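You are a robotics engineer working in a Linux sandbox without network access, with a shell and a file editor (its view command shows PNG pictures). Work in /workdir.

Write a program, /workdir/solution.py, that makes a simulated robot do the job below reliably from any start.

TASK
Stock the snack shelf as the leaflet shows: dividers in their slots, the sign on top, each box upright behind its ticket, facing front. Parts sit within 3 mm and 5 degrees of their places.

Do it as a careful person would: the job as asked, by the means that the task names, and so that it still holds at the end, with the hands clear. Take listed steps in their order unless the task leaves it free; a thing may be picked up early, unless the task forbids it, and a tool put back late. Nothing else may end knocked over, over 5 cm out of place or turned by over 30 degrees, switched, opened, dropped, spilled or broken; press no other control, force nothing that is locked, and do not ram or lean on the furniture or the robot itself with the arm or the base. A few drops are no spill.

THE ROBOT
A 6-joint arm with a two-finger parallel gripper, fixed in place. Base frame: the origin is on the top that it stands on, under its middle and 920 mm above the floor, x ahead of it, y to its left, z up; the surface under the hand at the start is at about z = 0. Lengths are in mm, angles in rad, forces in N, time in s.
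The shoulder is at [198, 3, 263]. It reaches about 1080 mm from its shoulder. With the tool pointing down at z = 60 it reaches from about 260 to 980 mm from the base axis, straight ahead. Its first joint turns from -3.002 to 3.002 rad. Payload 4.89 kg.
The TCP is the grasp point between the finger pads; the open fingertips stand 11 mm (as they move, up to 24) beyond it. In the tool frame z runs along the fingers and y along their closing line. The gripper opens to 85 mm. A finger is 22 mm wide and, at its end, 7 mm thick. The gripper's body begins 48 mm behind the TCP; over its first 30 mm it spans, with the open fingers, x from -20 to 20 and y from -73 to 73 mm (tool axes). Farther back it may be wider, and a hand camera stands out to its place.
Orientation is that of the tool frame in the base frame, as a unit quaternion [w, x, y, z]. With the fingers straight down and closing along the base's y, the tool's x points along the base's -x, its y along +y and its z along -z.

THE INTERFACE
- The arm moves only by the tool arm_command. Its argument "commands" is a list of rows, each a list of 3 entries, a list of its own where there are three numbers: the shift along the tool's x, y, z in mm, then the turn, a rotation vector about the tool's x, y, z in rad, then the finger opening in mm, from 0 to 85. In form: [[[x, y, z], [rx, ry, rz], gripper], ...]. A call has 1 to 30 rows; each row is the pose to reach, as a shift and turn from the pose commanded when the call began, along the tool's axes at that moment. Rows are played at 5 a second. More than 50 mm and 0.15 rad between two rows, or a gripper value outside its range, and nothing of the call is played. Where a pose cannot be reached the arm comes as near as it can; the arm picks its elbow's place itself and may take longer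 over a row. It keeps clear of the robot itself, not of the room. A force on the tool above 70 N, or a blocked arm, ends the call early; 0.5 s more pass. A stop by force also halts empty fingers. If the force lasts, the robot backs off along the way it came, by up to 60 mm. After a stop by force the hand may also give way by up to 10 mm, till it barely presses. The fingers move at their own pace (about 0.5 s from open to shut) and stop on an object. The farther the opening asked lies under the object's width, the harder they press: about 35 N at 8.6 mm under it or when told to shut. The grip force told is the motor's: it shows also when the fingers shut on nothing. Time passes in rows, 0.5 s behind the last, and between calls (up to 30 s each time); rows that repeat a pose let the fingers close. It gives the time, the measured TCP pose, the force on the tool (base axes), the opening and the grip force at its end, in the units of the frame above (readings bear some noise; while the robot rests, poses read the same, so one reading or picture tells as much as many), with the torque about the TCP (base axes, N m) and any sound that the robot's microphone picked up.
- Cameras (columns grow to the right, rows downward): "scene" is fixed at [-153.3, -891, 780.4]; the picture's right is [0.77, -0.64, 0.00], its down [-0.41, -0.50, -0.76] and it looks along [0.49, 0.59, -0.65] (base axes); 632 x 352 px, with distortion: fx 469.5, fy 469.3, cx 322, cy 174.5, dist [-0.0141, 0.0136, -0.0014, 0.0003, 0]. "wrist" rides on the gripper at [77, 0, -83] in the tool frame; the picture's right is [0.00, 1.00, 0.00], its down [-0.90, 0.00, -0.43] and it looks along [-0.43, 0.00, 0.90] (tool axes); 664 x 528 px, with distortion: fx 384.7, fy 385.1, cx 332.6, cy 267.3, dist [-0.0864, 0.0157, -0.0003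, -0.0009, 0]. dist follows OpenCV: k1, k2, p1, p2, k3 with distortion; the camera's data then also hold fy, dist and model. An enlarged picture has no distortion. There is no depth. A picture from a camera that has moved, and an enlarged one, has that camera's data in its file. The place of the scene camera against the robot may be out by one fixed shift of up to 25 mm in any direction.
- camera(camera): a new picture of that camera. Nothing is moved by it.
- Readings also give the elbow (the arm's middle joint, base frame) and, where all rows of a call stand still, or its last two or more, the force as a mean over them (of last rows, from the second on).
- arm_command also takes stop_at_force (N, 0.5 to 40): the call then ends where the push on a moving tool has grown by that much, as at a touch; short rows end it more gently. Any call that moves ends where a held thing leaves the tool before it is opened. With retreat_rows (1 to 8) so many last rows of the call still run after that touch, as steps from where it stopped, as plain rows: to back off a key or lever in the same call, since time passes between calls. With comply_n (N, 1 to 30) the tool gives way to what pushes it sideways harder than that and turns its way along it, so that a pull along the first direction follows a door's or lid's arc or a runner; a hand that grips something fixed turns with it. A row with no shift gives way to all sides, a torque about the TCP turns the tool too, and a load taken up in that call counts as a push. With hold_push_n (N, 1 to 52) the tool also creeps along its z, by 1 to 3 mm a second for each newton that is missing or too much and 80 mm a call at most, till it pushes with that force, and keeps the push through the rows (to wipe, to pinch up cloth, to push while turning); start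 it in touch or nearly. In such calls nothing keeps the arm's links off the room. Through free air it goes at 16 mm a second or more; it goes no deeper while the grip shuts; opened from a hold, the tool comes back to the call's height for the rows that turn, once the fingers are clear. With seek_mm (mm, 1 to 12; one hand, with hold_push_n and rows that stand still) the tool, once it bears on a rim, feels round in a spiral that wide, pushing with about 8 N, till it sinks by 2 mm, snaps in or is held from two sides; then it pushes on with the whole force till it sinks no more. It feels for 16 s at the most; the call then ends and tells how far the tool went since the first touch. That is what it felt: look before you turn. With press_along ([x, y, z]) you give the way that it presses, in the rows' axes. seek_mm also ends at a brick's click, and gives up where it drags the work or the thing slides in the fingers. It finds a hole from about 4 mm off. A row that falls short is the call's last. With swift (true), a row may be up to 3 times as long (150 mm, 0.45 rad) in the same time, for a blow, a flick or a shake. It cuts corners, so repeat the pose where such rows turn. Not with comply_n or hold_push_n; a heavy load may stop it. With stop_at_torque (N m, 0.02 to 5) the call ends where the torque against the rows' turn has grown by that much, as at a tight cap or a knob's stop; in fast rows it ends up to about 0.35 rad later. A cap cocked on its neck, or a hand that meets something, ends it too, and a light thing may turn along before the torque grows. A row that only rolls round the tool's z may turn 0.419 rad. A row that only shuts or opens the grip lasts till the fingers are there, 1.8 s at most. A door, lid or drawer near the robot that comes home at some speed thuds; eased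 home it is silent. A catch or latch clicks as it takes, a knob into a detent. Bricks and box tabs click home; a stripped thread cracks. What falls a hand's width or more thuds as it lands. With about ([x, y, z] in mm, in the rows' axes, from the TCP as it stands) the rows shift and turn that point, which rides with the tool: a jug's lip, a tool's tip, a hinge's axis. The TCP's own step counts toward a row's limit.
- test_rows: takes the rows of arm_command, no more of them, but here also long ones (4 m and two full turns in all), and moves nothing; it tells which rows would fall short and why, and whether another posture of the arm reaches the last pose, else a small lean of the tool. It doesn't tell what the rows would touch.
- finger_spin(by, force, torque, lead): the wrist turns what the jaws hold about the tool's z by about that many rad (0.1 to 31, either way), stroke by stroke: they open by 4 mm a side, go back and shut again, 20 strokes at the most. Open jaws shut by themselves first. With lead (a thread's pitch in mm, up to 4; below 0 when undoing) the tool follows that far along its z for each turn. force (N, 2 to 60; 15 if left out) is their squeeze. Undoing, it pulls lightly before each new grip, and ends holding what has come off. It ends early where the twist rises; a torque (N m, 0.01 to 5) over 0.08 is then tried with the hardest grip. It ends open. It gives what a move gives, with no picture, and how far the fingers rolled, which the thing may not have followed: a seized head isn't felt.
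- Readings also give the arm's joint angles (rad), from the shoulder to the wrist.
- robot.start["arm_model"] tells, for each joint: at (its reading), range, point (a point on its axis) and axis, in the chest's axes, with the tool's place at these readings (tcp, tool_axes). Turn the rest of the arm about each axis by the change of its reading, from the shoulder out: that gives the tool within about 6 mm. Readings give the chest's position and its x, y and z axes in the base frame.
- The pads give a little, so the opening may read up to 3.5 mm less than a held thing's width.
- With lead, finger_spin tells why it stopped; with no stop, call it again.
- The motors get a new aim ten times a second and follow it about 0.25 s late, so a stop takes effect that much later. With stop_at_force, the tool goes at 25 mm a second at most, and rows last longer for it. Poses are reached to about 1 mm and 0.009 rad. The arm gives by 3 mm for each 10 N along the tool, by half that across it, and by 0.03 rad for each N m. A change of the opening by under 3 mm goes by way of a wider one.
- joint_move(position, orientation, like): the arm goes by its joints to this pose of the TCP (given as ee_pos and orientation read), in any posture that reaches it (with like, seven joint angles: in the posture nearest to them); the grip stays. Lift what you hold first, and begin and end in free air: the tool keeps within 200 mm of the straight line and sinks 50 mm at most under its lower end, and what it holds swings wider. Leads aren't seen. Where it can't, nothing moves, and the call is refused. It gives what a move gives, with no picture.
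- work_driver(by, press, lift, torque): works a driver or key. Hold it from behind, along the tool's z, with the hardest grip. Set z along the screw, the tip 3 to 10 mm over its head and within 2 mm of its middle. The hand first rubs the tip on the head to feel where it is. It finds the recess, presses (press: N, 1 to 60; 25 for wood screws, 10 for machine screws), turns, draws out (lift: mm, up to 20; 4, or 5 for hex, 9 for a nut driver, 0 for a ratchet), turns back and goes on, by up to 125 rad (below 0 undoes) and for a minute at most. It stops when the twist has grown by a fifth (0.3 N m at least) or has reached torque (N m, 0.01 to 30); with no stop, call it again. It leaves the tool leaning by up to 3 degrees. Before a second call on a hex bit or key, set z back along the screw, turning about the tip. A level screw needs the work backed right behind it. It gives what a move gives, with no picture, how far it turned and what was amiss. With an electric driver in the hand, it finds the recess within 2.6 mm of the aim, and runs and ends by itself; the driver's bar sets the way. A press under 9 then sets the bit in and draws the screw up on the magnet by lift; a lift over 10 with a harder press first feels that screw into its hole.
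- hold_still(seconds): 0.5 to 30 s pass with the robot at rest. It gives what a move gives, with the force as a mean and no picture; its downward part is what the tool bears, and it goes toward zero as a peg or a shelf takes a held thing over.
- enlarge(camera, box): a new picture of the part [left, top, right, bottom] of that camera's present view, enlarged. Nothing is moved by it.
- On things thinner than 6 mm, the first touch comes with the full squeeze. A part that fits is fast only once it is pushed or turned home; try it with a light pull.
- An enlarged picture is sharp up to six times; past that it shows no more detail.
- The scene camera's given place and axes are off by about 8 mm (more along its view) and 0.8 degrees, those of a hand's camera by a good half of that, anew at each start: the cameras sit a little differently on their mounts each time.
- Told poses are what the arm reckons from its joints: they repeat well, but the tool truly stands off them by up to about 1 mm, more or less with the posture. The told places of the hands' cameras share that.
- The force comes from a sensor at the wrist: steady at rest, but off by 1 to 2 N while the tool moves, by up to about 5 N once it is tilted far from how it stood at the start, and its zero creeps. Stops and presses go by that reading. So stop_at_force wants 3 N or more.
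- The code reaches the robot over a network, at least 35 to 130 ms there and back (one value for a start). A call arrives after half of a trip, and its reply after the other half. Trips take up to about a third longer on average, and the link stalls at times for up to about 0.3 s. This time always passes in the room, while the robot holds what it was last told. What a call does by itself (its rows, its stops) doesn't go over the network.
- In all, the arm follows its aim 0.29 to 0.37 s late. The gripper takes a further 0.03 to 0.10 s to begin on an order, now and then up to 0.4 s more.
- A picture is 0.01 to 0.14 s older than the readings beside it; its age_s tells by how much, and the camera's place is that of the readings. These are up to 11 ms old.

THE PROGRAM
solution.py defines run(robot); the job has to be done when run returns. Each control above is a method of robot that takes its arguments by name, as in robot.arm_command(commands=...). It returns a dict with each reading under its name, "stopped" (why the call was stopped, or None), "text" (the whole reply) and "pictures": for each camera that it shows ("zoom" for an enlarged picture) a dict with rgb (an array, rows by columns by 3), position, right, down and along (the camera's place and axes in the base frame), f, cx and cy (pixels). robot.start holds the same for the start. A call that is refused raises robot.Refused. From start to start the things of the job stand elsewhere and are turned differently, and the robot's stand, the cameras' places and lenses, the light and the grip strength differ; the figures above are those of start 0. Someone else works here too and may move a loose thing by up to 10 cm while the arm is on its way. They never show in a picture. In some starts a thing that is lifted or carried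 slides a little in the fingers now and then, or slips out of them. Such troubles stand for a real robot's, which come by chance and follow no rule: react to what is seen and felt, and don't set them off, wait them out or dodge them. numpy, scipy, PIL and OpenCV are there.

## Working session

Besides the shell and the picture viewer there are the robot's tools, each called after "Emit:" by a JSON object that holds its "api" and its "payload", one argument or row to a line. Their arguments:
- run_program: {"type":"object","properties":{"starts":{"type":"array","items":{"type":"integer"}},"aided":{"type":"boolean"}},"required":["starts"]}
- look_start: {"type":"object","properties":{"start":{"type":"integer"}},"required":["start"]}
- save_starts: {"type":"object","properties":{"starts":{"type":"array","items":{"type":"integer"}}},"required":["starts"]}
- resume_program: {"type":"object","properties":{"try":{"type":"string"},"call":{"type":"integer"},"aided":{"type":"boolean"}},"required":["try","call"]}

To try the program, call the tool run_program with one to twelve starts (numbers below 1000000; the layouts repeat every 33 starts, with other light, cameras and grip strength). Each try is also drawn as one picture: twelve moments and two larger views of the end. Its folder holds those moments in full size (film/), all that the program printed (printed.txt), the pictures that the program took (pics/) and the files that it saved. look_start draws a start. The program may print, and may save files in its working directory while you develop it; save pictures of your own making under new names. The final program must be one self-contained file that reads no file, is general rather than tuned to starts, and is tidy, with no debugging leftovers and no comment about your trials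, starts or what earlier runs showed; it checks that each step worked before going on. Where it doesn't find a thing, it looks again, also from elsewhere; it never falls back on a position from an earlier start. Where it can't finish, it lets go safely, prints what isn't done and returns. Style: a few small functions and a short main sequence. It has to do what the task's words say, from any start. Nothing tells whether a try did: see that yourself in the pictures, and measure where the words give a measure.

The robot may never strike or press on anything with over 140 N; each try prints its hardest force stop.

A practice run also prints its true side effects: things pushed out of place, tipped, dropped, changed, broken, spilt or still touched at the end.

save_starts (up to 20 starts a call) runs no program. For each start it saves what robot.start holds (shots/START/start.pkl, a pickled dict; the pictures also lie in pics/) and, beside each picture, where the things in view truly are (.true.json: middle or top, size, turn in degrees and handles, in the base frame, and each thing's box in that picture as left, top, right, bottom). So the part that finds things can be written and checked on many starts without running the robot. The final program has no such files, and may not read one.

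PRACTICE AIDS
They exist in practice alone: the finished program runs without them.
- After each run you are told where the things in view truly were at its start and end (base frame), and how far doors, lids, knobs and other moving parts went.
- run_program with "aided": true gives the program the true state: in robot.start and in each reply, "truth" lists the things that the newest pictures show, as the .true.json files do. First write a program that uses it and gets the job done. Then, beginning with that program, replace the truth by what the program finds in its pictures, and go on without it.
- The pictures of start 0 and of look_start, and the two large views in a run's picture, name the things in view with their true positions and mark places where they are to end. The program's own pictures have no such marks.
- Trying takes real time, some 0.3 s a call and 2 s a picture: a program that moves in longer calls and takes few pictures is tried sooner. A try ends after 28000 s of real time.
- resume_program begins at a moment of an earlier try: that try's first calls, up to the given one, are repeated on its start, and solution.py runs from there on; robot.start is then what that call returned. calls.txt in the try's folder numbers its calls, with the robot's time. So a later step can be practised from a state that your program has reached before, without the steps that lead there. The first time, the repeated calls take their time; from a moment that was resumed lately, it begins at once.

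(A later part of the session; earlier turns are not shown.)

```bash
cd /workdir; ls; wc -l src/*.py; cat build.sh; cat src/a_geometry.py
```

```text
__pycache__
build.sh
data.py
dev.py
fitshelf.py
geo.py
kin.py
lg.sh
lib.py
mk.py
mk2.py
pics
rep.py
runs
sheet.py
shots
sim.py
solution.py
src
start0
sub.py
t1.py
t10.py
t11.py
t12.py
t13.py
t2.py
t3.py
t4.py
t5.py
t6.py
t7.py
t8.py
t9.py
tmp
vis.py
  228 src/a_geometry.py
  245 src/b_vision.py
  140 src/c_arm.py
  346 src/d_job.py
  101 src/z_debug.py
 1060 total
#!/bin/sh
cd /workdir
if [ "$1" = final ]; then cat src/[a-d]_*.py > solution.py; else cat src/[a-d]_*.py src/z_debug.py > solution.py; fi
python3 -m py_compile solution.py && wc -l solution.py
"""Stock the snack shelf as its leaflet shows: dividers, sign, back row, front row.

Things are found by fitting their edges to wrist-camera pictures. Poses are 4 x 4 matrices in
mm, angles are in degrees unless said otherwise. A part's own frame lies in the middle of its
top: x along its width, y to its back, z up. The shelf's lies in the middle of its underside.
"""
from dataclasses import dataclass, field
from functools import cached_property, lru_cache
from heapq import heappop, heappush
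from itertools import groupby, islice, product

import cv2
import numpy as np
from numpy.linalg import inv, norm
from scipy.optimize import least_squares
from scipy.spatial.transform import Rotation


# ---------------------------------------------------------------- geometry

def frame(rotation, position):
    result = np.eye(4)
    result[:3, :3], result[:3, 3] = rotation.as_matrix(), position
    return result


def pose(x=0, y=0, z=0, yaw=0, pitch=0, roll=0):
    return frame(Rotation.from_euler("ZYX", [yaw, pitch, roll], degrees=True), (x, y, z))


def twist(six):
    """The pose for a shift and a rotation vector."""
    return frame(Rotation.from_rotvec(six[3:], degrees=True), six[:3])


def offset(a, b):
    """Shift and rotation vector from pose a to pose b, in a's axes."""
    step = inv(a) @ b
    return np.r_[step[:3, 3], Rotation.from_matrix(step[:3, :3]).as_rotvec(degrees=True)]


def apply(transform, points):
    return points @ transform[:3, :3].T + transform[:3, 3]


def heading(transform):
    """How far a pose is turned about the vertical, judged by its y axis."""
    return np.degrees(np.arctan2(-transform[0, 1], transform[1, 1]))


def bearing(transform):
    """The direction in which a pose lies from the robot."""
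    return np.degrees(np.arctan2(transform[1, 3], transform[0, 3]))


def block(x0, x1, y0, y1, z0, z1):
    return x0, x1, [(y0, z0), (y1, z0), (y1, z1), (y0, z1)]


def patch(x0, x1, y0, y1, z0=0, z1=0):
    """Points spread over a rectangle."""
    axes = [np.linspace(a, b, 1 + int(abs(b - a) / 2)) for a, b in ((x0, x1), (y0, y1), (z0, z1))]
    return np.array(list(product(*axes)))


class Shape:
    """Convex prisms along x, each (x0, x1, counter-clockwise outline in y and z)."""

    def __init__(self, prisms, spacing=3.0):
        points, ways, planes, corners = [], [], [], []
        for x0, x1, outline in prisms:
            ends = [np.array([(x, y, z) for y, z in outline], float) for x in (x0, x1)]
            edges = {(*a, *b) for a, b in zip(*ends)}
            edges |= {(*end[i - 1], *end[i]) for end in ends for i in range(len(end))}
            for a, b in (np.reshape(edge, (2, 3)) for edge in sorted(edges)):
                if norm(b - a) > 1:
                    count = int(np.ceil(norm(b - a) / spacing))
                    points += list(a + np.outer((np.arange(count) + 0.5) / count, b - a))
                    ways += [(b - a) / norm(b - a)] * count
            faces = [(-1, 0, 0, x0), (1, 0, 0, -x1)]
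            for a, b in zip(np.roll(ends[0], 1, 0), ends[0]):
                out = np.cross(b - a, (1, 0, 0)) / norm(b - a)
                faces.append((*out, -out @ a))
            planes.append((faces + faces)[:7])
            corners.append(np.vstack(ends))
        self.points, self.ways = np.array(points), np.array(ways)
        self.planes, self.corners = np.array(planes), corners

    def faces(self, where):
        return self.planes @ inv(where)


def distance(points, faces):
    """A lower bound of each point's distance from the solids; below zero inside them."""
    return (faces[..., :3] @ points.T + faces[..., 3:]).max(1).min(0)


def hidden(points, eye, faces):
    """Which points a solid hides from the eye."""
    a = faces[..., :3] @ points.T + faces[..., 3:] + 0.15
    b = faces[..., :3] @ eye[:, None] + faces[..., 3:] + 0.15
    cut = a / (a - b + 1e-12)
    enters = np.where((a > 0) & (b < 0), cut, 0).max(1)
    leaves = np.where((a < 0) & (b > 0), cut, 1).min(1)
    return ((enters < leaves) & ~((a > 0) & (b > 0)).any(1)).any(0)


# ---------------------------------------------------------------- the things

TRAY_FLOOR = 4
WHITE = None
HALF_TURN = pose(yaw=180)
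# Each step of the shelf: the middle of its lane, its floor, its slots, and its boxes from left
# to right as (name, width, height, hue, saturation, the side of the lid that bears the date
# label, the finger opening that holds the box without crushing it).
STEPS = [
    (20.3, 78, (-103.9, -29.3, 51.3, 113.9),
     [("pretzels", 88, 100, 217, 0.56, 1, 25), ("wafers", 66, 96, 50, 0.69, 1, 28),
      ("cocoa", 72, 104, 22, 0.46, 1, 25), ("oats", 54, 92, 182, 0.49, 1, 25),
      ("cheese bites", 78, 100, 3, 0.6, -1, 25)]),
    (-54.8, 22, (-137.9, -51.3, 23.3, 119.9),
     [("gummies", 54, 60, 343, 0.33, -1, 22), ("mints", 78, 70, 120, 0.39, -1, 25),
      ("toffee", 66, 66, 30, 0.7, -1, 25), ("fig rolls", 88, 74, 275, 0.41, -1, 23),
      ("almonds", 72, 68, 0, 0, 1, 25)]),
]
INNER_END, SLOT_DEPTH, SOCKET_Y, SOCKET_TOP, SOCKET_DEPTH = 198.2, 14, 69.4, 112, 26


@dataclass(eq=False)
class Thing:
    name: str
    shape: Shape
    size: tuple                                   # width, thickness, height
    outline: Shape                                # the edges that show while it stands
    marks: np.ndarray = None                      # points on edges that show between the fingers
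    paint: list = field(default_factory=list)     # (colour, weight, points)
    lettering: np.ndarray = None                  # points in print that a half turn would miss
    place: np.ndarray = None                      # where it belongs, in the shelf's frame
    socket: float = 0                             # how deep it plugs in there
    squeeze: float = 0                            # the finger opening to hold it with
    at: np.ndarray = None                         # where it was last seen
    done: bool = False


def make_shelf():
    end, wall = INNER_END, [(-76.3, 0), (76.3, 0), (76.3, 112), (-1.4, 112), (-76.3, 50)]
    prisms = [(-end - 5, -end, wall), (end, end + 5, wall)]
    for y, floor, slots, _ in STEPS:
        prisms += [block(-end, end, y - 21.8, y - 18, 0, floor + 12),
                   block(-end, end, y + 18, y + 21.8, 0, floor + 12),
                   block(-end, end, y - 18, y + 18, 0, floor)]
        prisms += [block(x - 2.3, x + 2.3, y - 18, y + 18, floor - 0.5, floor) for x in slots]
    for x in (-70, 70):
        prisms += [block(x - a, x + a, SOCKET_Y - b, SOCKET_Y + b, low, SOCKET_TOP)
                   for a, b, low in ((9.8, 5.2, 0), (6.8, 2.3, SOCKET_TOP - 0.5))]
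    shape = Shape(prisms, spacing=5)
    return Thing("shelf", shape, (406, 153, 0), shape)


def across(corners, ys):
    """Points on the edges that run across a part at those (x, z), and at (-x, z)."""
    return np.array([(side * x, y, z) for side, (x, z), y in product((-1, 1), corners, ys)], float)


def make_divider(name, x, y, floor):
    around = [patch(-15, 15, 6, 8), patch(-15, 15, -8, -6),
              patch(20, 28, -2, 2), patch(-28, -20, -2, 2)]
    paint = [(WHITE, 1, patch(-15, 15, -1, 1)), (WHITE, -1, np.vstack(around))]
    whole, upper = (Shape([block(-17, 17, -2, 2, -z, 0)], 1.4) for z in (52, 52 - SLOT_DEPTH))
    return Thing(name, whole, (34, 4, 52), upper, across([(17, -50)], (-0.7, 0, 0.7)), paint,
                 place=pose(x, y, floor - SLOT_DEPTH + 52, yaw=90), socket=SLOT_DEPTH)


def make_sign():
    whole, upper = (Shape([block(-100, 100, -2, 2, -50, 0), block(-76, -64, -2, 2, -z, -50),
                           block(64, 76, -2, 2, -z, -50)], 2) for z in (145, 145 - SOCKET_DEPTH))
    paint = [(WHITE, 1, patch(-98, 98, -1, 1)),
             (WHITE, -0.7, np.vstack([patch(-98, 98, 5, 7), patch(-98, 98, -7, -5)]))]
    return Thing("sign", whole, (200, 4, 145), upper,
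                 across([(100, 0), (76, -145)], (-0.7, 0, 0.7)), paint,
                 lettering=patch(-60, 60, -2, -2, -34, -14),
                 place=pose(0, SOCKET_Y, SOCKET_TOP - SOCKET_DEPTH + 145), socket=SOCKET_DEPTH)


def make_box(name, width, height, hue, saturation, side, squeeze, x, y, floor):
    half, colour = width / 2, (hue, saturation) if saturation else WHITE
    panels = [block(0.4 - half, half - 0.4, *y, -height, 0) for y in ((-14.6, -12.4), (-12.4, 14.6))]
    marks = across([(half, 0), (half, -height)], (-11, -9, 10, 12))
    paint = [(colour, 1, patch(2 - half, half - 2, -13, -6))]
    if saturation:
        label = sorted((0.088 * width * side, 0.459 * width * side))
        panels.append(block(*label, -3.5, 9.9, -0.5, 0))
        marks = np.vstack([marks, list(product(label, (0, 6), [0]))])
        paint = [(colour, 0.7, paint[0][2]), (WHITE, 0.3, patch(label[0] + 1, label[1] - 1, -2, 9))]
    return Thing(name, Shape([block(-half, half, -15, 15, -height, 0)]), (width, 30, height),
                 Shape(panels, 2.5), marks, paint, lettering=patch(6 - half, half - 6, 2.2, 4.4),
                 place=pose(x, y, floor + height), squeeze=squeeze)


def make_parts():
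    """All parts, in the order of the leaflet's steps."""
    dividers, boxes = [], []
    for row, (y, floor, slots, snacks) in zip(("back", "front"), STEPS):
        dividers += [make_divider(f"{row} divider {i + 1}", x, y, floor)
                     for i, x in enumerate(slots)]
        sides = np.array([-INNER_END - 2, *slots, INNER_END + 2])
        boxes += [make_box(*snack, x, y, floor)
                  for snack, x in zip(snacks, (sides[:-1] + sides[1:]) / 2)]
    return dividers + [make_sign()] + boxes


def fingertip(opening):
    """How far the fingertips stand beyond the TCP."""
    return 24.4 - 13.4 * ((opening - 8) / 77) ** 2


@lru_cache
def hand_shape(opening):
    """Fingers, links and body, then the wrist and the camera, in the tool frame."""
    y, tip, knuckle = opening / 2, fingertip(opening), 62 + 0.13 * opening
    right = [(11, [(y, tip - 38), (y + 7.5, tip - 38), (y + 7.5, tip), (y, tip)]),
             (14, [(y, tip - 56), (y + 31, tip - 51), (y + 7.5, tip - 33), (y, tip - 33)]),
             (20, [(8, -90), (knuckle, -90), (knuckle, -64), (y + 31, tip - 51), (y, tip - 51)])]
    prisms = [(-x, x, side) for x, outline in right
              for side in (outline, [(-a, b) for a, b in outline[::-1]])]
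    prisms += [block(-20, 20, -38, 38, -78, -48), block(-40, 40, -40, 40, -200, -78),
               block(40, 100, -45, 45, -115, -75)]
    return Shape(prisms, spacing=6)
```

```bash
cd /workdir; cat src/b_vision.py
```

```text
# ---------------------------------------------------------------- seeing

def sample(image, pixels):
    """Values of an image at pixels given as an array of rows by columns by 2."""
    return cv2.remap(image, pixels.astype(np.float32), None, cv2.INTER_LINEAR,
                     borderMode=cv2.BORDER_REPLICATE)


def likeness(rgb, colour):
    """From 0 to 1: how well pixels match a hue and saturation, or white, in any light."""
    hue, saturation, value = cv2.split(cv2.cvtColor(rgb / 255, cv2.COLOR_RGB2HSV))
    if colour is WHITE:
        return np.clip(1.6 * value - 0.5, 0, 1) * np.clip(1.6 - 4 * saturation, 0, 1)
    off_hue = ((hue - colour[0] + 180) % 360 - 180) / (4 + 3 / colour[1])
    off_saturation = np.log((saturation + 0.02) / colour[1]) / 0.4
    return np.exp(-0.5 * (off_hue ** 2 + off_saturation ** 2)) * np.clip(value / 0.15 - 1, 0, 1)


class View:
    """A wrist picture without distortion. `mount` is the camera's error, shared by all views."""

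    def __init__(self, picture, tool, opening, mount):
        axes = np.array([picture["right"], picture["down"], picture["along"]]).T
        self.told, self.mount = frame(Rotation.from_matrix(axes), picture["position"]), mount
        lens = np.array([[picture["f"], 0, picture["cx"]],
                         [0, picture.get("fy", picture["f"]), picture["cy"]], [0, 0, 1]])
        rows, columns = picture["rgb"].shape[:2]
        self.lens = lens + [[0, 0, 24], [0, 0, 16], [0, 0, 0]]
        x, y = cv2.initUndistortRectifyMap(lens, np.array(picture.get("dist", np.zeros(5))), None,
                                           self.lens, (columns + 48, rows + 32), cv2.CV_32FC1)
        rgb = cv2.remap(picture["rgb"], x, y, cv2.INTER_CUBIC, borderMode=cv2.BORDER_REPLICATE)
        self.rgb = cv2.GaussianBlur(rgb.astype(np.float32), (0, 0), 0.7)
        self.slopes = [cv2.Sobel(self.rgb, -1, dx, 1 - dx) / 8 for dx in (1, 0)]
        self.level = cv2.blur(self.rgb.mean(2), (7, 7)) + 25
        free = ((x > 2) & (y > 2) & (x < columns - 3) & (y < rows - 3)).astype(np.uint8)
        for corners in hand_shape(round(opening)).corners[:7]:
            outline = cv2.convexHull(self.project(apply(tool, corners)).astype(np.int32))
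            cv2.fillConvexPoly(free, outline, 0)
        self.free = cv2.erode(free, np.ones((9, 9)), borderValue=0).astype(np.float32)

    @property
    def camera(self):
        return self.told @ self.mount

    def project(self, points):
        rays = apply(inv(self.camera), points) @ self.lens.T
        return rays[:, :2] / np.maximum(rays[:, 2:], 1)

    def shows(self, points, faces):
        seen = sample(self.free, self.project(points)[None])[0] > 0.5
        seen[seen] = ~hidden(points[seen], self.camera[:3, 3], faces)
        return seen

    @cached_property
    def level_edges(self):
        """Edge strength times cos and sin of twice the heading that a level edge would have."""
        dx, dy = self.slopes
        twice = ((dx + 1j * dy) ** 2).sum(2)
        slope = np.sqrt(twice)
        v, u = np.indices(slope.shape)
        line = np.dstack([slope.real, slope.imag, -slope.real * u - slope.imag * v])
        normal = line @ (self.lens @ self.camera[:3, :3].T)
        angle = 2 * np.arctan2(normal[..., 1], normal[..., 0])
        strength = abs(slope) / (abs(slope) + 0.08 * self.level)
        return np.dstack([-strength * np.cos(angle), -strength * np.sin(angle)]).astype(np.float32)


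def from_above(views, images, corner, cells, cell, z):
    """The mean of the views' images on a level grid of square cells at height z."""
    total, count = 0, 0.2
    grid = np.array([[cell, 0, corner[0]], [0, cell, corner[1]], [0, 0, z], [0, 0, 1]])
    for view, image in zip(views, images):
        warp = view.lens @ inv(view.camera)[:3] @ grid
        blur = 0.5 * cell * view.lens[0, 0] / max(view.camera[2, 3] - z, 50)
        seen, values = (cv2.warpPerspective(layer, warp, (cells, cells), flags=cv2.WARP_INVERSE_MAP
                                            | cv2.INTER_LINEAR).reshape(cells, cells, -1)
                        for layer in (view.free, cv2.GaussianBlur(image, (0, 0), blur)))
        total, count = total + seen * values, count + seen
    return total / count


def search(thing, views, guess, radius, cell, turn=180, keep=4):
    """The likeliest poses within a radius and a turn about the vertical from the guess."""
    tilt = pose(z=guess[2, 3], yaw=-heading(guess)) @ pose(*-guess[:3, 3]) @ guess
    points, ways = apply(tilt, thing.outline.points), thing.outline.ways @ tilt[:3, :3].T
    top = (abs(ways[:, 2]) < 0.1) & (distance(points + (0, 0, 1), thing.shape.faces(tilt)) > 0.5)
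    points, ways = points[top], np.exp(2j * np.arctan2(ways[top, 1], ways[top, 0]))
    rim = int((norm(points[:, :2], axis=1).max() + 15) / cell)
    inner = int(radius / cell)
    grid = guess[:2, 3] - (inner + rim) * cell, 2 * (inner + rim) + 1, cell
    edges, layers = [view.level_edges for view in views], []
    for z in np.unique(points[:, 2].round()):
        level = points[:, 2].round() == z
        layers.append((from_above(views, edges, *grid, z), points[level], ways[level] / len(ways)))
    for colour, weight, spots in thing.paint:
        spots, images = apply(tilt, spots), [likeness(view.rgb, colour) for view in views]
        layers.append((from_above(views, images, *grid, spots[:, 2].max()), spots,
                       np.full(len(spots), 0.6 * weight / len(spots))))
    yaws = heading(guess) + np.linspace(-turn, turn, 2 + int(turn * rim / 50))
    best, best_yaw = np.full((2, 2 * inner + 1, 2 * inner + 1), -1, np.float32)
    for yaw in yaws:
        score = 0
        for image, spots, weights in layers:
            if np.iscomplexobj(weights):
                weights = (weights * np.exp(2j * np.radians(yaw))).view(float)
            kernel = np.zeros((2 * rim + 1, 2 * rim + 1, image.shape[2]), np.float32)
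            u, v = (apply(pose(yaw=yaw), spots)[:, :2] / cell + rim).round().astype(int).T
            np.add.at(kernel, (v, u), weights.reshape(len(spots), -1))
            score = score + cv2.matchTemplate(image, kernel, cv2.TM_CCORR)
        best_yaw[score > best], best = yaw, np.maximum(score, best)
    v, u = np.nonzero(best == cv2.dilate(best, np.ones((9, 9))))
    return [pose(*guess[:2, 3] + (np.array([u[i], v[i]]) - inner) * cell, 0, best_yaw[v[i], u[i]])
            @ tilt for i in np.argsort(-best[v, u])[:keep]]


def edge_profiles(shape, where, view, others, steps):
    """For each visible edge point: the picture's edges at those steps (mm) across it, and how
    far the point moves across for each of the six ways to move the shape."""
    points = apply(where, shape.points)
    seen = view.shows(points, np.vstack([shape.faces(where), *others]))
    if not seen.any():
        return np.zeros((0, len(steps))), np.zeros((0, 6))
    points, pixels = points[seen], view.project(points[seen])
    along = view.project(points + shape.ways[seen] @ where[:3, :3].T) - pixels
    along /= norm(along, axis=1, keepdims=True) + 1e-9
    across = along[:, ::-1] * (1, -1)
    scale = np.maximum(view.lens[0, 0] / apply(inv(view.camera), points)[:, 2:], 1.6)
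    moves = [((view.project(apply(where @ twist(0.1 * way), shape.points[seen])) - pixels)
              * across).sum(1) for way in np.eye(6)]
    probes = pixels[:, None] + (scale * steps)[..., None] * across[:, None]
    dx, dy = (sample(slope, probes) for slope in view.slopes)
    crossing, running = (norm(dx * way[:, None, :1] + dy * way[:, None, 1:], axis=2)
                         for way in (across, along))
    peaks = (crossing >= np.roll(crossing, 1, 1)) & (crossing > np.roll(crossing, -1, 1))
    peaks[:, [0, -1]] = False
    slope = (np.maximum(crossing - running, 0) / sample(view.level, probes)) ** 2
    return peaks * slope / (slope + 0.04 ** 2), np.array(moves).T / (0.1 * scale)


def fit(shape, start, views, slack, reaches=(5, 2.5, 1.5), others=()):
    """Move a shape onto the pictures' edges. `slack` is the doubt about the start pose in its
    six ways. Gives the pose and the share of its visible edges that the pictures bear out."""
    shift, stiffness = np.zeros(6), np.diag(1 / np.maximum(slack, 1e-3) ** 2)
    for reach in reaches:
        steps = np.linspace(-reach, reach, 41)
        peaks, moves = map(np.vstack, zip(*(
            edge_profiles(shape, start @ twist(shift), view, others, steps) for view in views)))
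        change = np.zeros(6)
        for spread in np.geomspace(reach / 2, reach / 5, 10):
            pull = peaks * np.exp(-0.5 * ((steps - (moves @ change)[:, None]) / spread) ** 2)
            trust = pull.sum(1) / (pull.sum(1) + 0.4)
            aims = pull @ steps / (pull.sum(1) + 1e-9)
            change = np.linalg.solve(moves.T * trust @ moves + stiffness,
                                     moves.T @ (trust * aims) - stiffness @ shift)
        shift += change
    near = abs(steps - (moves @ change)[:, None]) < 0.8
    return start @ twist(shift), (peaks * near).max(1).sum() / (len(peaks) + 8)


def mean_over(points, faces, views, measure, unseen):
    """The mean of measure(view, pixels) over a patch; views count by how large they show it."""
    total, weight = 20 * unseen, 20
    for view in views:
        pixels = view.project(points[view.shows(points, faces)]).astype(np.float32)
        if len(pixels) > 2:
            area = cv2.contourArea(cv2.convexHull(pixels))
            total, weight = total + area * measure(view, pixels[None]).mean(), weight + area
    return total / weight


def looks_right(thing, where, views, others):
    """How well a thing's colours and its lettering show, were it at that pose."""
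    def colour_match(colour):
        return lambda view, pixels: likeness(sample(view.rgb, pixels), colour)

    def print_contrast(view, pixels):
        slope = norm(np.dstack([sample(slope, pixels) for slope in view.slopes]), axis=2)
        return slope / (slope + 0.1 * sample(view.level, pixels))

    faces = np.vstack([thing.shape.faces(where), *others])
    colours = sum(weight * mean_over(apply(where, spots), faces, views, colour_match(colour), 0)
                  for colour, weight, spots in thing.paint)
    if thing.lettering is None:
        return colours, 0
    return colours, mean_over(apply(where, thing.lettering), faces, views, print_contrast, 0.25)


def sightings(part, views, guess, radius, others, keep=4):
    """Convincing poses of a part near a guess, the best first."""
    found = []
    starts = search(part, views, guess, radius, 1.5 if radius < 200 else 2.5, keep=keep)
    for start in starts + [guess]:
        for turned in [start] if part.lettering is None else [start, start @ HALF_TURN]:
            where, support = fit(part.outline, turned, views, (3, 3, 0.3, 0, 0, 4), others=others)
            colours, lettering = looks_right(part, where, views, others)
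            rating = support * np.sqrt(max(colours, 0))
            if rating > 0.25:
                found.append((rating + lettering / 5, where))
    return [where for _, where in sorted(found, key=lambda one: -one[0])]


def fit_hold(part, held, tool, view, slack):
    """How a part sits in the fingers. It may have slid down, and within `slack` (mm, degrees)
    aside and round the pads. Also gives how well its marks then lie on the picture's edges."""
    marks = apply(held, part.marks)
    marks = marks[~hidden(apply(tool, marks), view.camera[:3, 3], part.shape.faces(tool @ held))]
    dx, dy = (norm(slope, axis=2) for slope in view.slopes)
    edges = np.maximum(dy - dx, 0) / view.level
    edges = cv2.GaussianBlur(edges / (edges + 0.1), (0, 0), 1)
    down = -tool[2, :3] * (1, 0, 1)
    slides = np.array(list(product(np.linspace(-3, 3, 25), np.linspace(-2, 12, 85))))
    shifts = slides @ [slack[0] * np.cross((0, 1, 0), down), 2 * down]
    found = []
    for turn in np.linspace(-4, 4, 33):
        turned = pose(z=8, pitch=turn * slack[1]) @ pose(z=-8)
        pixels = view.project(apply(tool, apply(turned, marks) + shifts[:, None]).reshape(-1, 3))
        match = sample(edges, pixels.reshape(len(shifts), -1, 2)).mean(1)
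        rating = match - 0.02 * (np.log1p(slides ** 2).sum(1) + np.log1p(turn ** 2))
        best = rating.argmax()
        found.append((rating[best], pose(*shifts[best]) @ turned @ held, match[best]))
    return max(found, key=lambda one: one[0])[1:]


def calibrate(shelf, views):
    """Find the camera's mount error and the shelf's pose from views of the shelf."""
    def misses(values):
        views[0].mount[:] = twist(values[:6])
        where = shelf.at @ pose(*values[6:])
        return np.concatenate([(view.project(apply(where, points)) - pixels).ravel() / 10
                               for view, points, pixels in matches] + [values[8:9]])

    for slack in (3, 1):
        matches = []
        for view in views:
            guess = search(shelf, [view], shelf.at, 24, 2, turn=4)[0] if slack > 1 else shelf.at
            where = fit(shelf.shape, guess, [view], slack * np.array([1, 1, 1, 0.2, 0.2, 0.3]),
                        (4, 3, 2, 1.5))[0]
            seen = view.shows(apply(where, shelf.shape.points), shelf.shape.faces(where))
            points = shelf.shape.points[seen]
            matches.append((view, points, view.project(apply(where, points))))
        values = least_squares(misses, np.r_[offset(np.eye(4), views[0].mount), np.zeros(4)]).x
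        misses(values)
        shelf.at = shelf.at @ pose(*values[6:])
```

```bash
cd /workdir; cat src/c_arm.py
```

```text
# ---------------------------------------------------------------- the arm

DOWN = pose(pitch=180)      # fingers straight down, the camera toward -x
CRUISE = 118                # whatever crosses the table stays above this height
CEILING = 372               # the TCP stays below this one


class Trouble(Exception):
    """A step did not work."""


def joints(tool, flipped):
    """The six joint angles (rad) for a tool pose, elbow up, with the wrist flipped or not."""
    wrist = tool[:3, 3] - 242.1 * tool[:3, 2] - (60, 0, 263)
    pan = np.arctan2(wrist[1], wrist[0]) - np.arcsin(134 / max(norm(wrist[:2]), 134))
    ahead, side = np.array([[np.cos(pan), np.sin(pan), 0], [-np.sin(pan), np.cos(pan), 0]])
    sign = -1 if flipped else 1
    link = sign * np.cross(tool[:3, 2], side)
    link /= norm(link)
    out, up = (wrist - 100 * link) @ ahead, wrist[2] - 100 * link[2]
    elbow = np.arccos(np.clip((out ** 2 + up ** 2 - 425 ** 2 - 392 ** 2) / (2 * 425 * 392), -1, 1))
    lift = np.arctan2(out, up) - np.arctan2(392 * np.sin(elbow), 425 + 392 * np.cos(elbow))
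    bend = lift + elbow + np.arctan2(sign * link[2], sign * link @ ahead) - np.pi * flipped
    return np.array([pan, lift, elbow, bend, sign * np.arccos(tool[:3, 2] @ side),
                     np.arctan2(link @ tool[:3, 1], -link @ tool[:3, 0])])


def reachable(tool, flipped, spare=0.0):
    """Whether the joints allow a pose, with so many rad to spare."""
    _, _, elbow, bend, _, roll = joints(tool, flipped)
    off_axis = norm(tool[:2, 3] - 242.1 * tool[:2, 2] - (60, 0))
    return (0.2 < elbow < 2.79 - spare and bend > spare - 1.14 and abs(roll) < 3.03 - 3 * spare
            and off_axis > 145)


def elbow_room(tool, flipped):
    """How far the wrist's last link keeps from the middle of the upper arm."""
    pan, lift = np.degrees(joints(tool, flipped)[:2])
    upper_arm = pose(60, 0, 263, yaw=pan, pitch=lift) @ pose(y=137)
    return norm((inv(upper_arm) @ tool @ pose(z=-162))[:2, 3])


def raised(tool, by=0, to=-np.inf):
    return pose(z=max(by, to - tool[2, 3])) @ tool


def line(a, b, flipped, step=42):
    """Poses from a to b, on an arc round the base, turning the way that the wrist allows."""
    change = np.degrees(joints(b, flipped) - joints(a, flipped))
    swing, turn = bearing(b) - bearing(a), heading(b) - heading(a)
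    turn += 360 * round((change[0] - change[5] - turn) / 360)
    tilt = offset(a, pose(yaw=-turn) @ b)[3:]
    shift = (pose(yaw=-swing) @ b - a)[:3, 3]
    length = np.hypot(norm(shift), np.radians(swing) * max(norm(a[:2, 3]), norm(b[:2, 3])))
    count = 1 + int(max(length, 6 * (abs(turn) + norm(tilt))) / step)
    path = []
    for t in np.arange(1, count + 1) / count:
        path.append(pose(yaw=t * turn) @ a @ twist([0, 0, 0, *t * tilt]))
        path[-1][:3, 3] = apply(pose(yaw=t * swing), a[:3, 3] + t * shift)
    return path


def through(stations, flipped, step=42):
    return [tool for a, b in zip(stations, stations[1:]) if not np.allclose(a, b)
            for tool in line(a, b, flipped, step)]


def gap(shape, where, things):
    """How near a shape at that pose comes to the things."""
    points, faces, least = apply(where, shape.points), shape.faces(where), 99
    for thing in things:
        if norm(thing.at[:2, 3] - where[:2, 3]) < thing.size[0] / 2 + 150:
            least = min(least, distance(points, thing.shape.faces(thing.at)).min(),
                        distance(apply(thing.at, thing.shape.points), faces).min())
    return least


class Arm:
    def __init__(self, robot):
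        self.robot, self.mount, self.opening = robot, np.eye(4), 85
        self.read(robot.start)

    def read(self, reply):
        self.tool = frame(Rotation.from_quat(np.roll(reply["orientation"], -1)), reply["ee_pos"])
        self.width, self.flipped = reply["width"], reply["joint angles"][5] < 0
        self.holding = self.width > 1 and reply["grasp_force"] > 1.5
        return reply.get("stopped")

    def rows(self, path):
        rows, turn = [], np.zeros(3)
        for step in (offset(self.tool, tool) for tool in path):
            long_way = step[3:] * (1 - 360 / (norm(step[3:]) + 1e-9))
            turn = min(step[3:], long_way, key=lambda one: norm(one - turn))
            rows.append([step[:3].tolist(), np.radians(turn).tolist(), self.opening])
        return rows

    def allows(self, *paths):
        """Ask the robot whether it can follow paths, one after the other, without meeting itself."""
        sparse = [tool for path in paths
                  for tool in path[::-1][::1 + len(path) // (30 // len(paths))][::-1]]
        return "every row" in self.robot.test_rows(commands=self.rows(sparse))["text"]

    def follow(self, path, **stops):
        """Play a path; gives the reason if it was stopped."""
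        for first in range(0, len(path), 24):
            piece = path[first:first + 24]
            rows = self.rows(piece + piece[-1:])
            stopped = self.read(self.robot.arm_command(commands=rows, **stops))
            if stopped or norm(offset(piece[-1], self.tool)) > 6:
                return stopped or "the arm fell short"
        return None

    def play(self, path, **stops):
        stopped = self.follow(path, **stops)
        if stopped:
            raise Trouble(stopped)

    def move(self, goal, step=42, **stops):
        self.play(line(self.tool, goal, self.flipped, step), **stops)

    def grip(self, opening):
        self.opening = float(opening)
        self.follow([self.tool] * 2)

    def feel_in(self):
        """Press down and feel round for the opening that the held part has missed."""
        self.read(self.robot.arm_command(commands=self.rows([self.tool] * 10), hold_push_n=8,
                                         seek_mm=4, press_along=(-self.tool[2, :3]).tolist()))

    def flip_wrist(self):
        angles = np.insert(joints(self.tool, not self.flipped), 2, 0)
        quaternion = np.roll(Rotation.from_matrix(self.tool[:3, :3]).as_quat(), 1)
        self.read(self.robot.joint_move(position=self.tool[:3, 3].tolist(),
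                                        orientation=quaternion.tolist(), like=angles.tolist()))

    def look(self):
        picture = self.robot.camera(camera="wrist")["pictures"]["wrist"]
        return View(picture, self.tool, self.width, self.mount)
```

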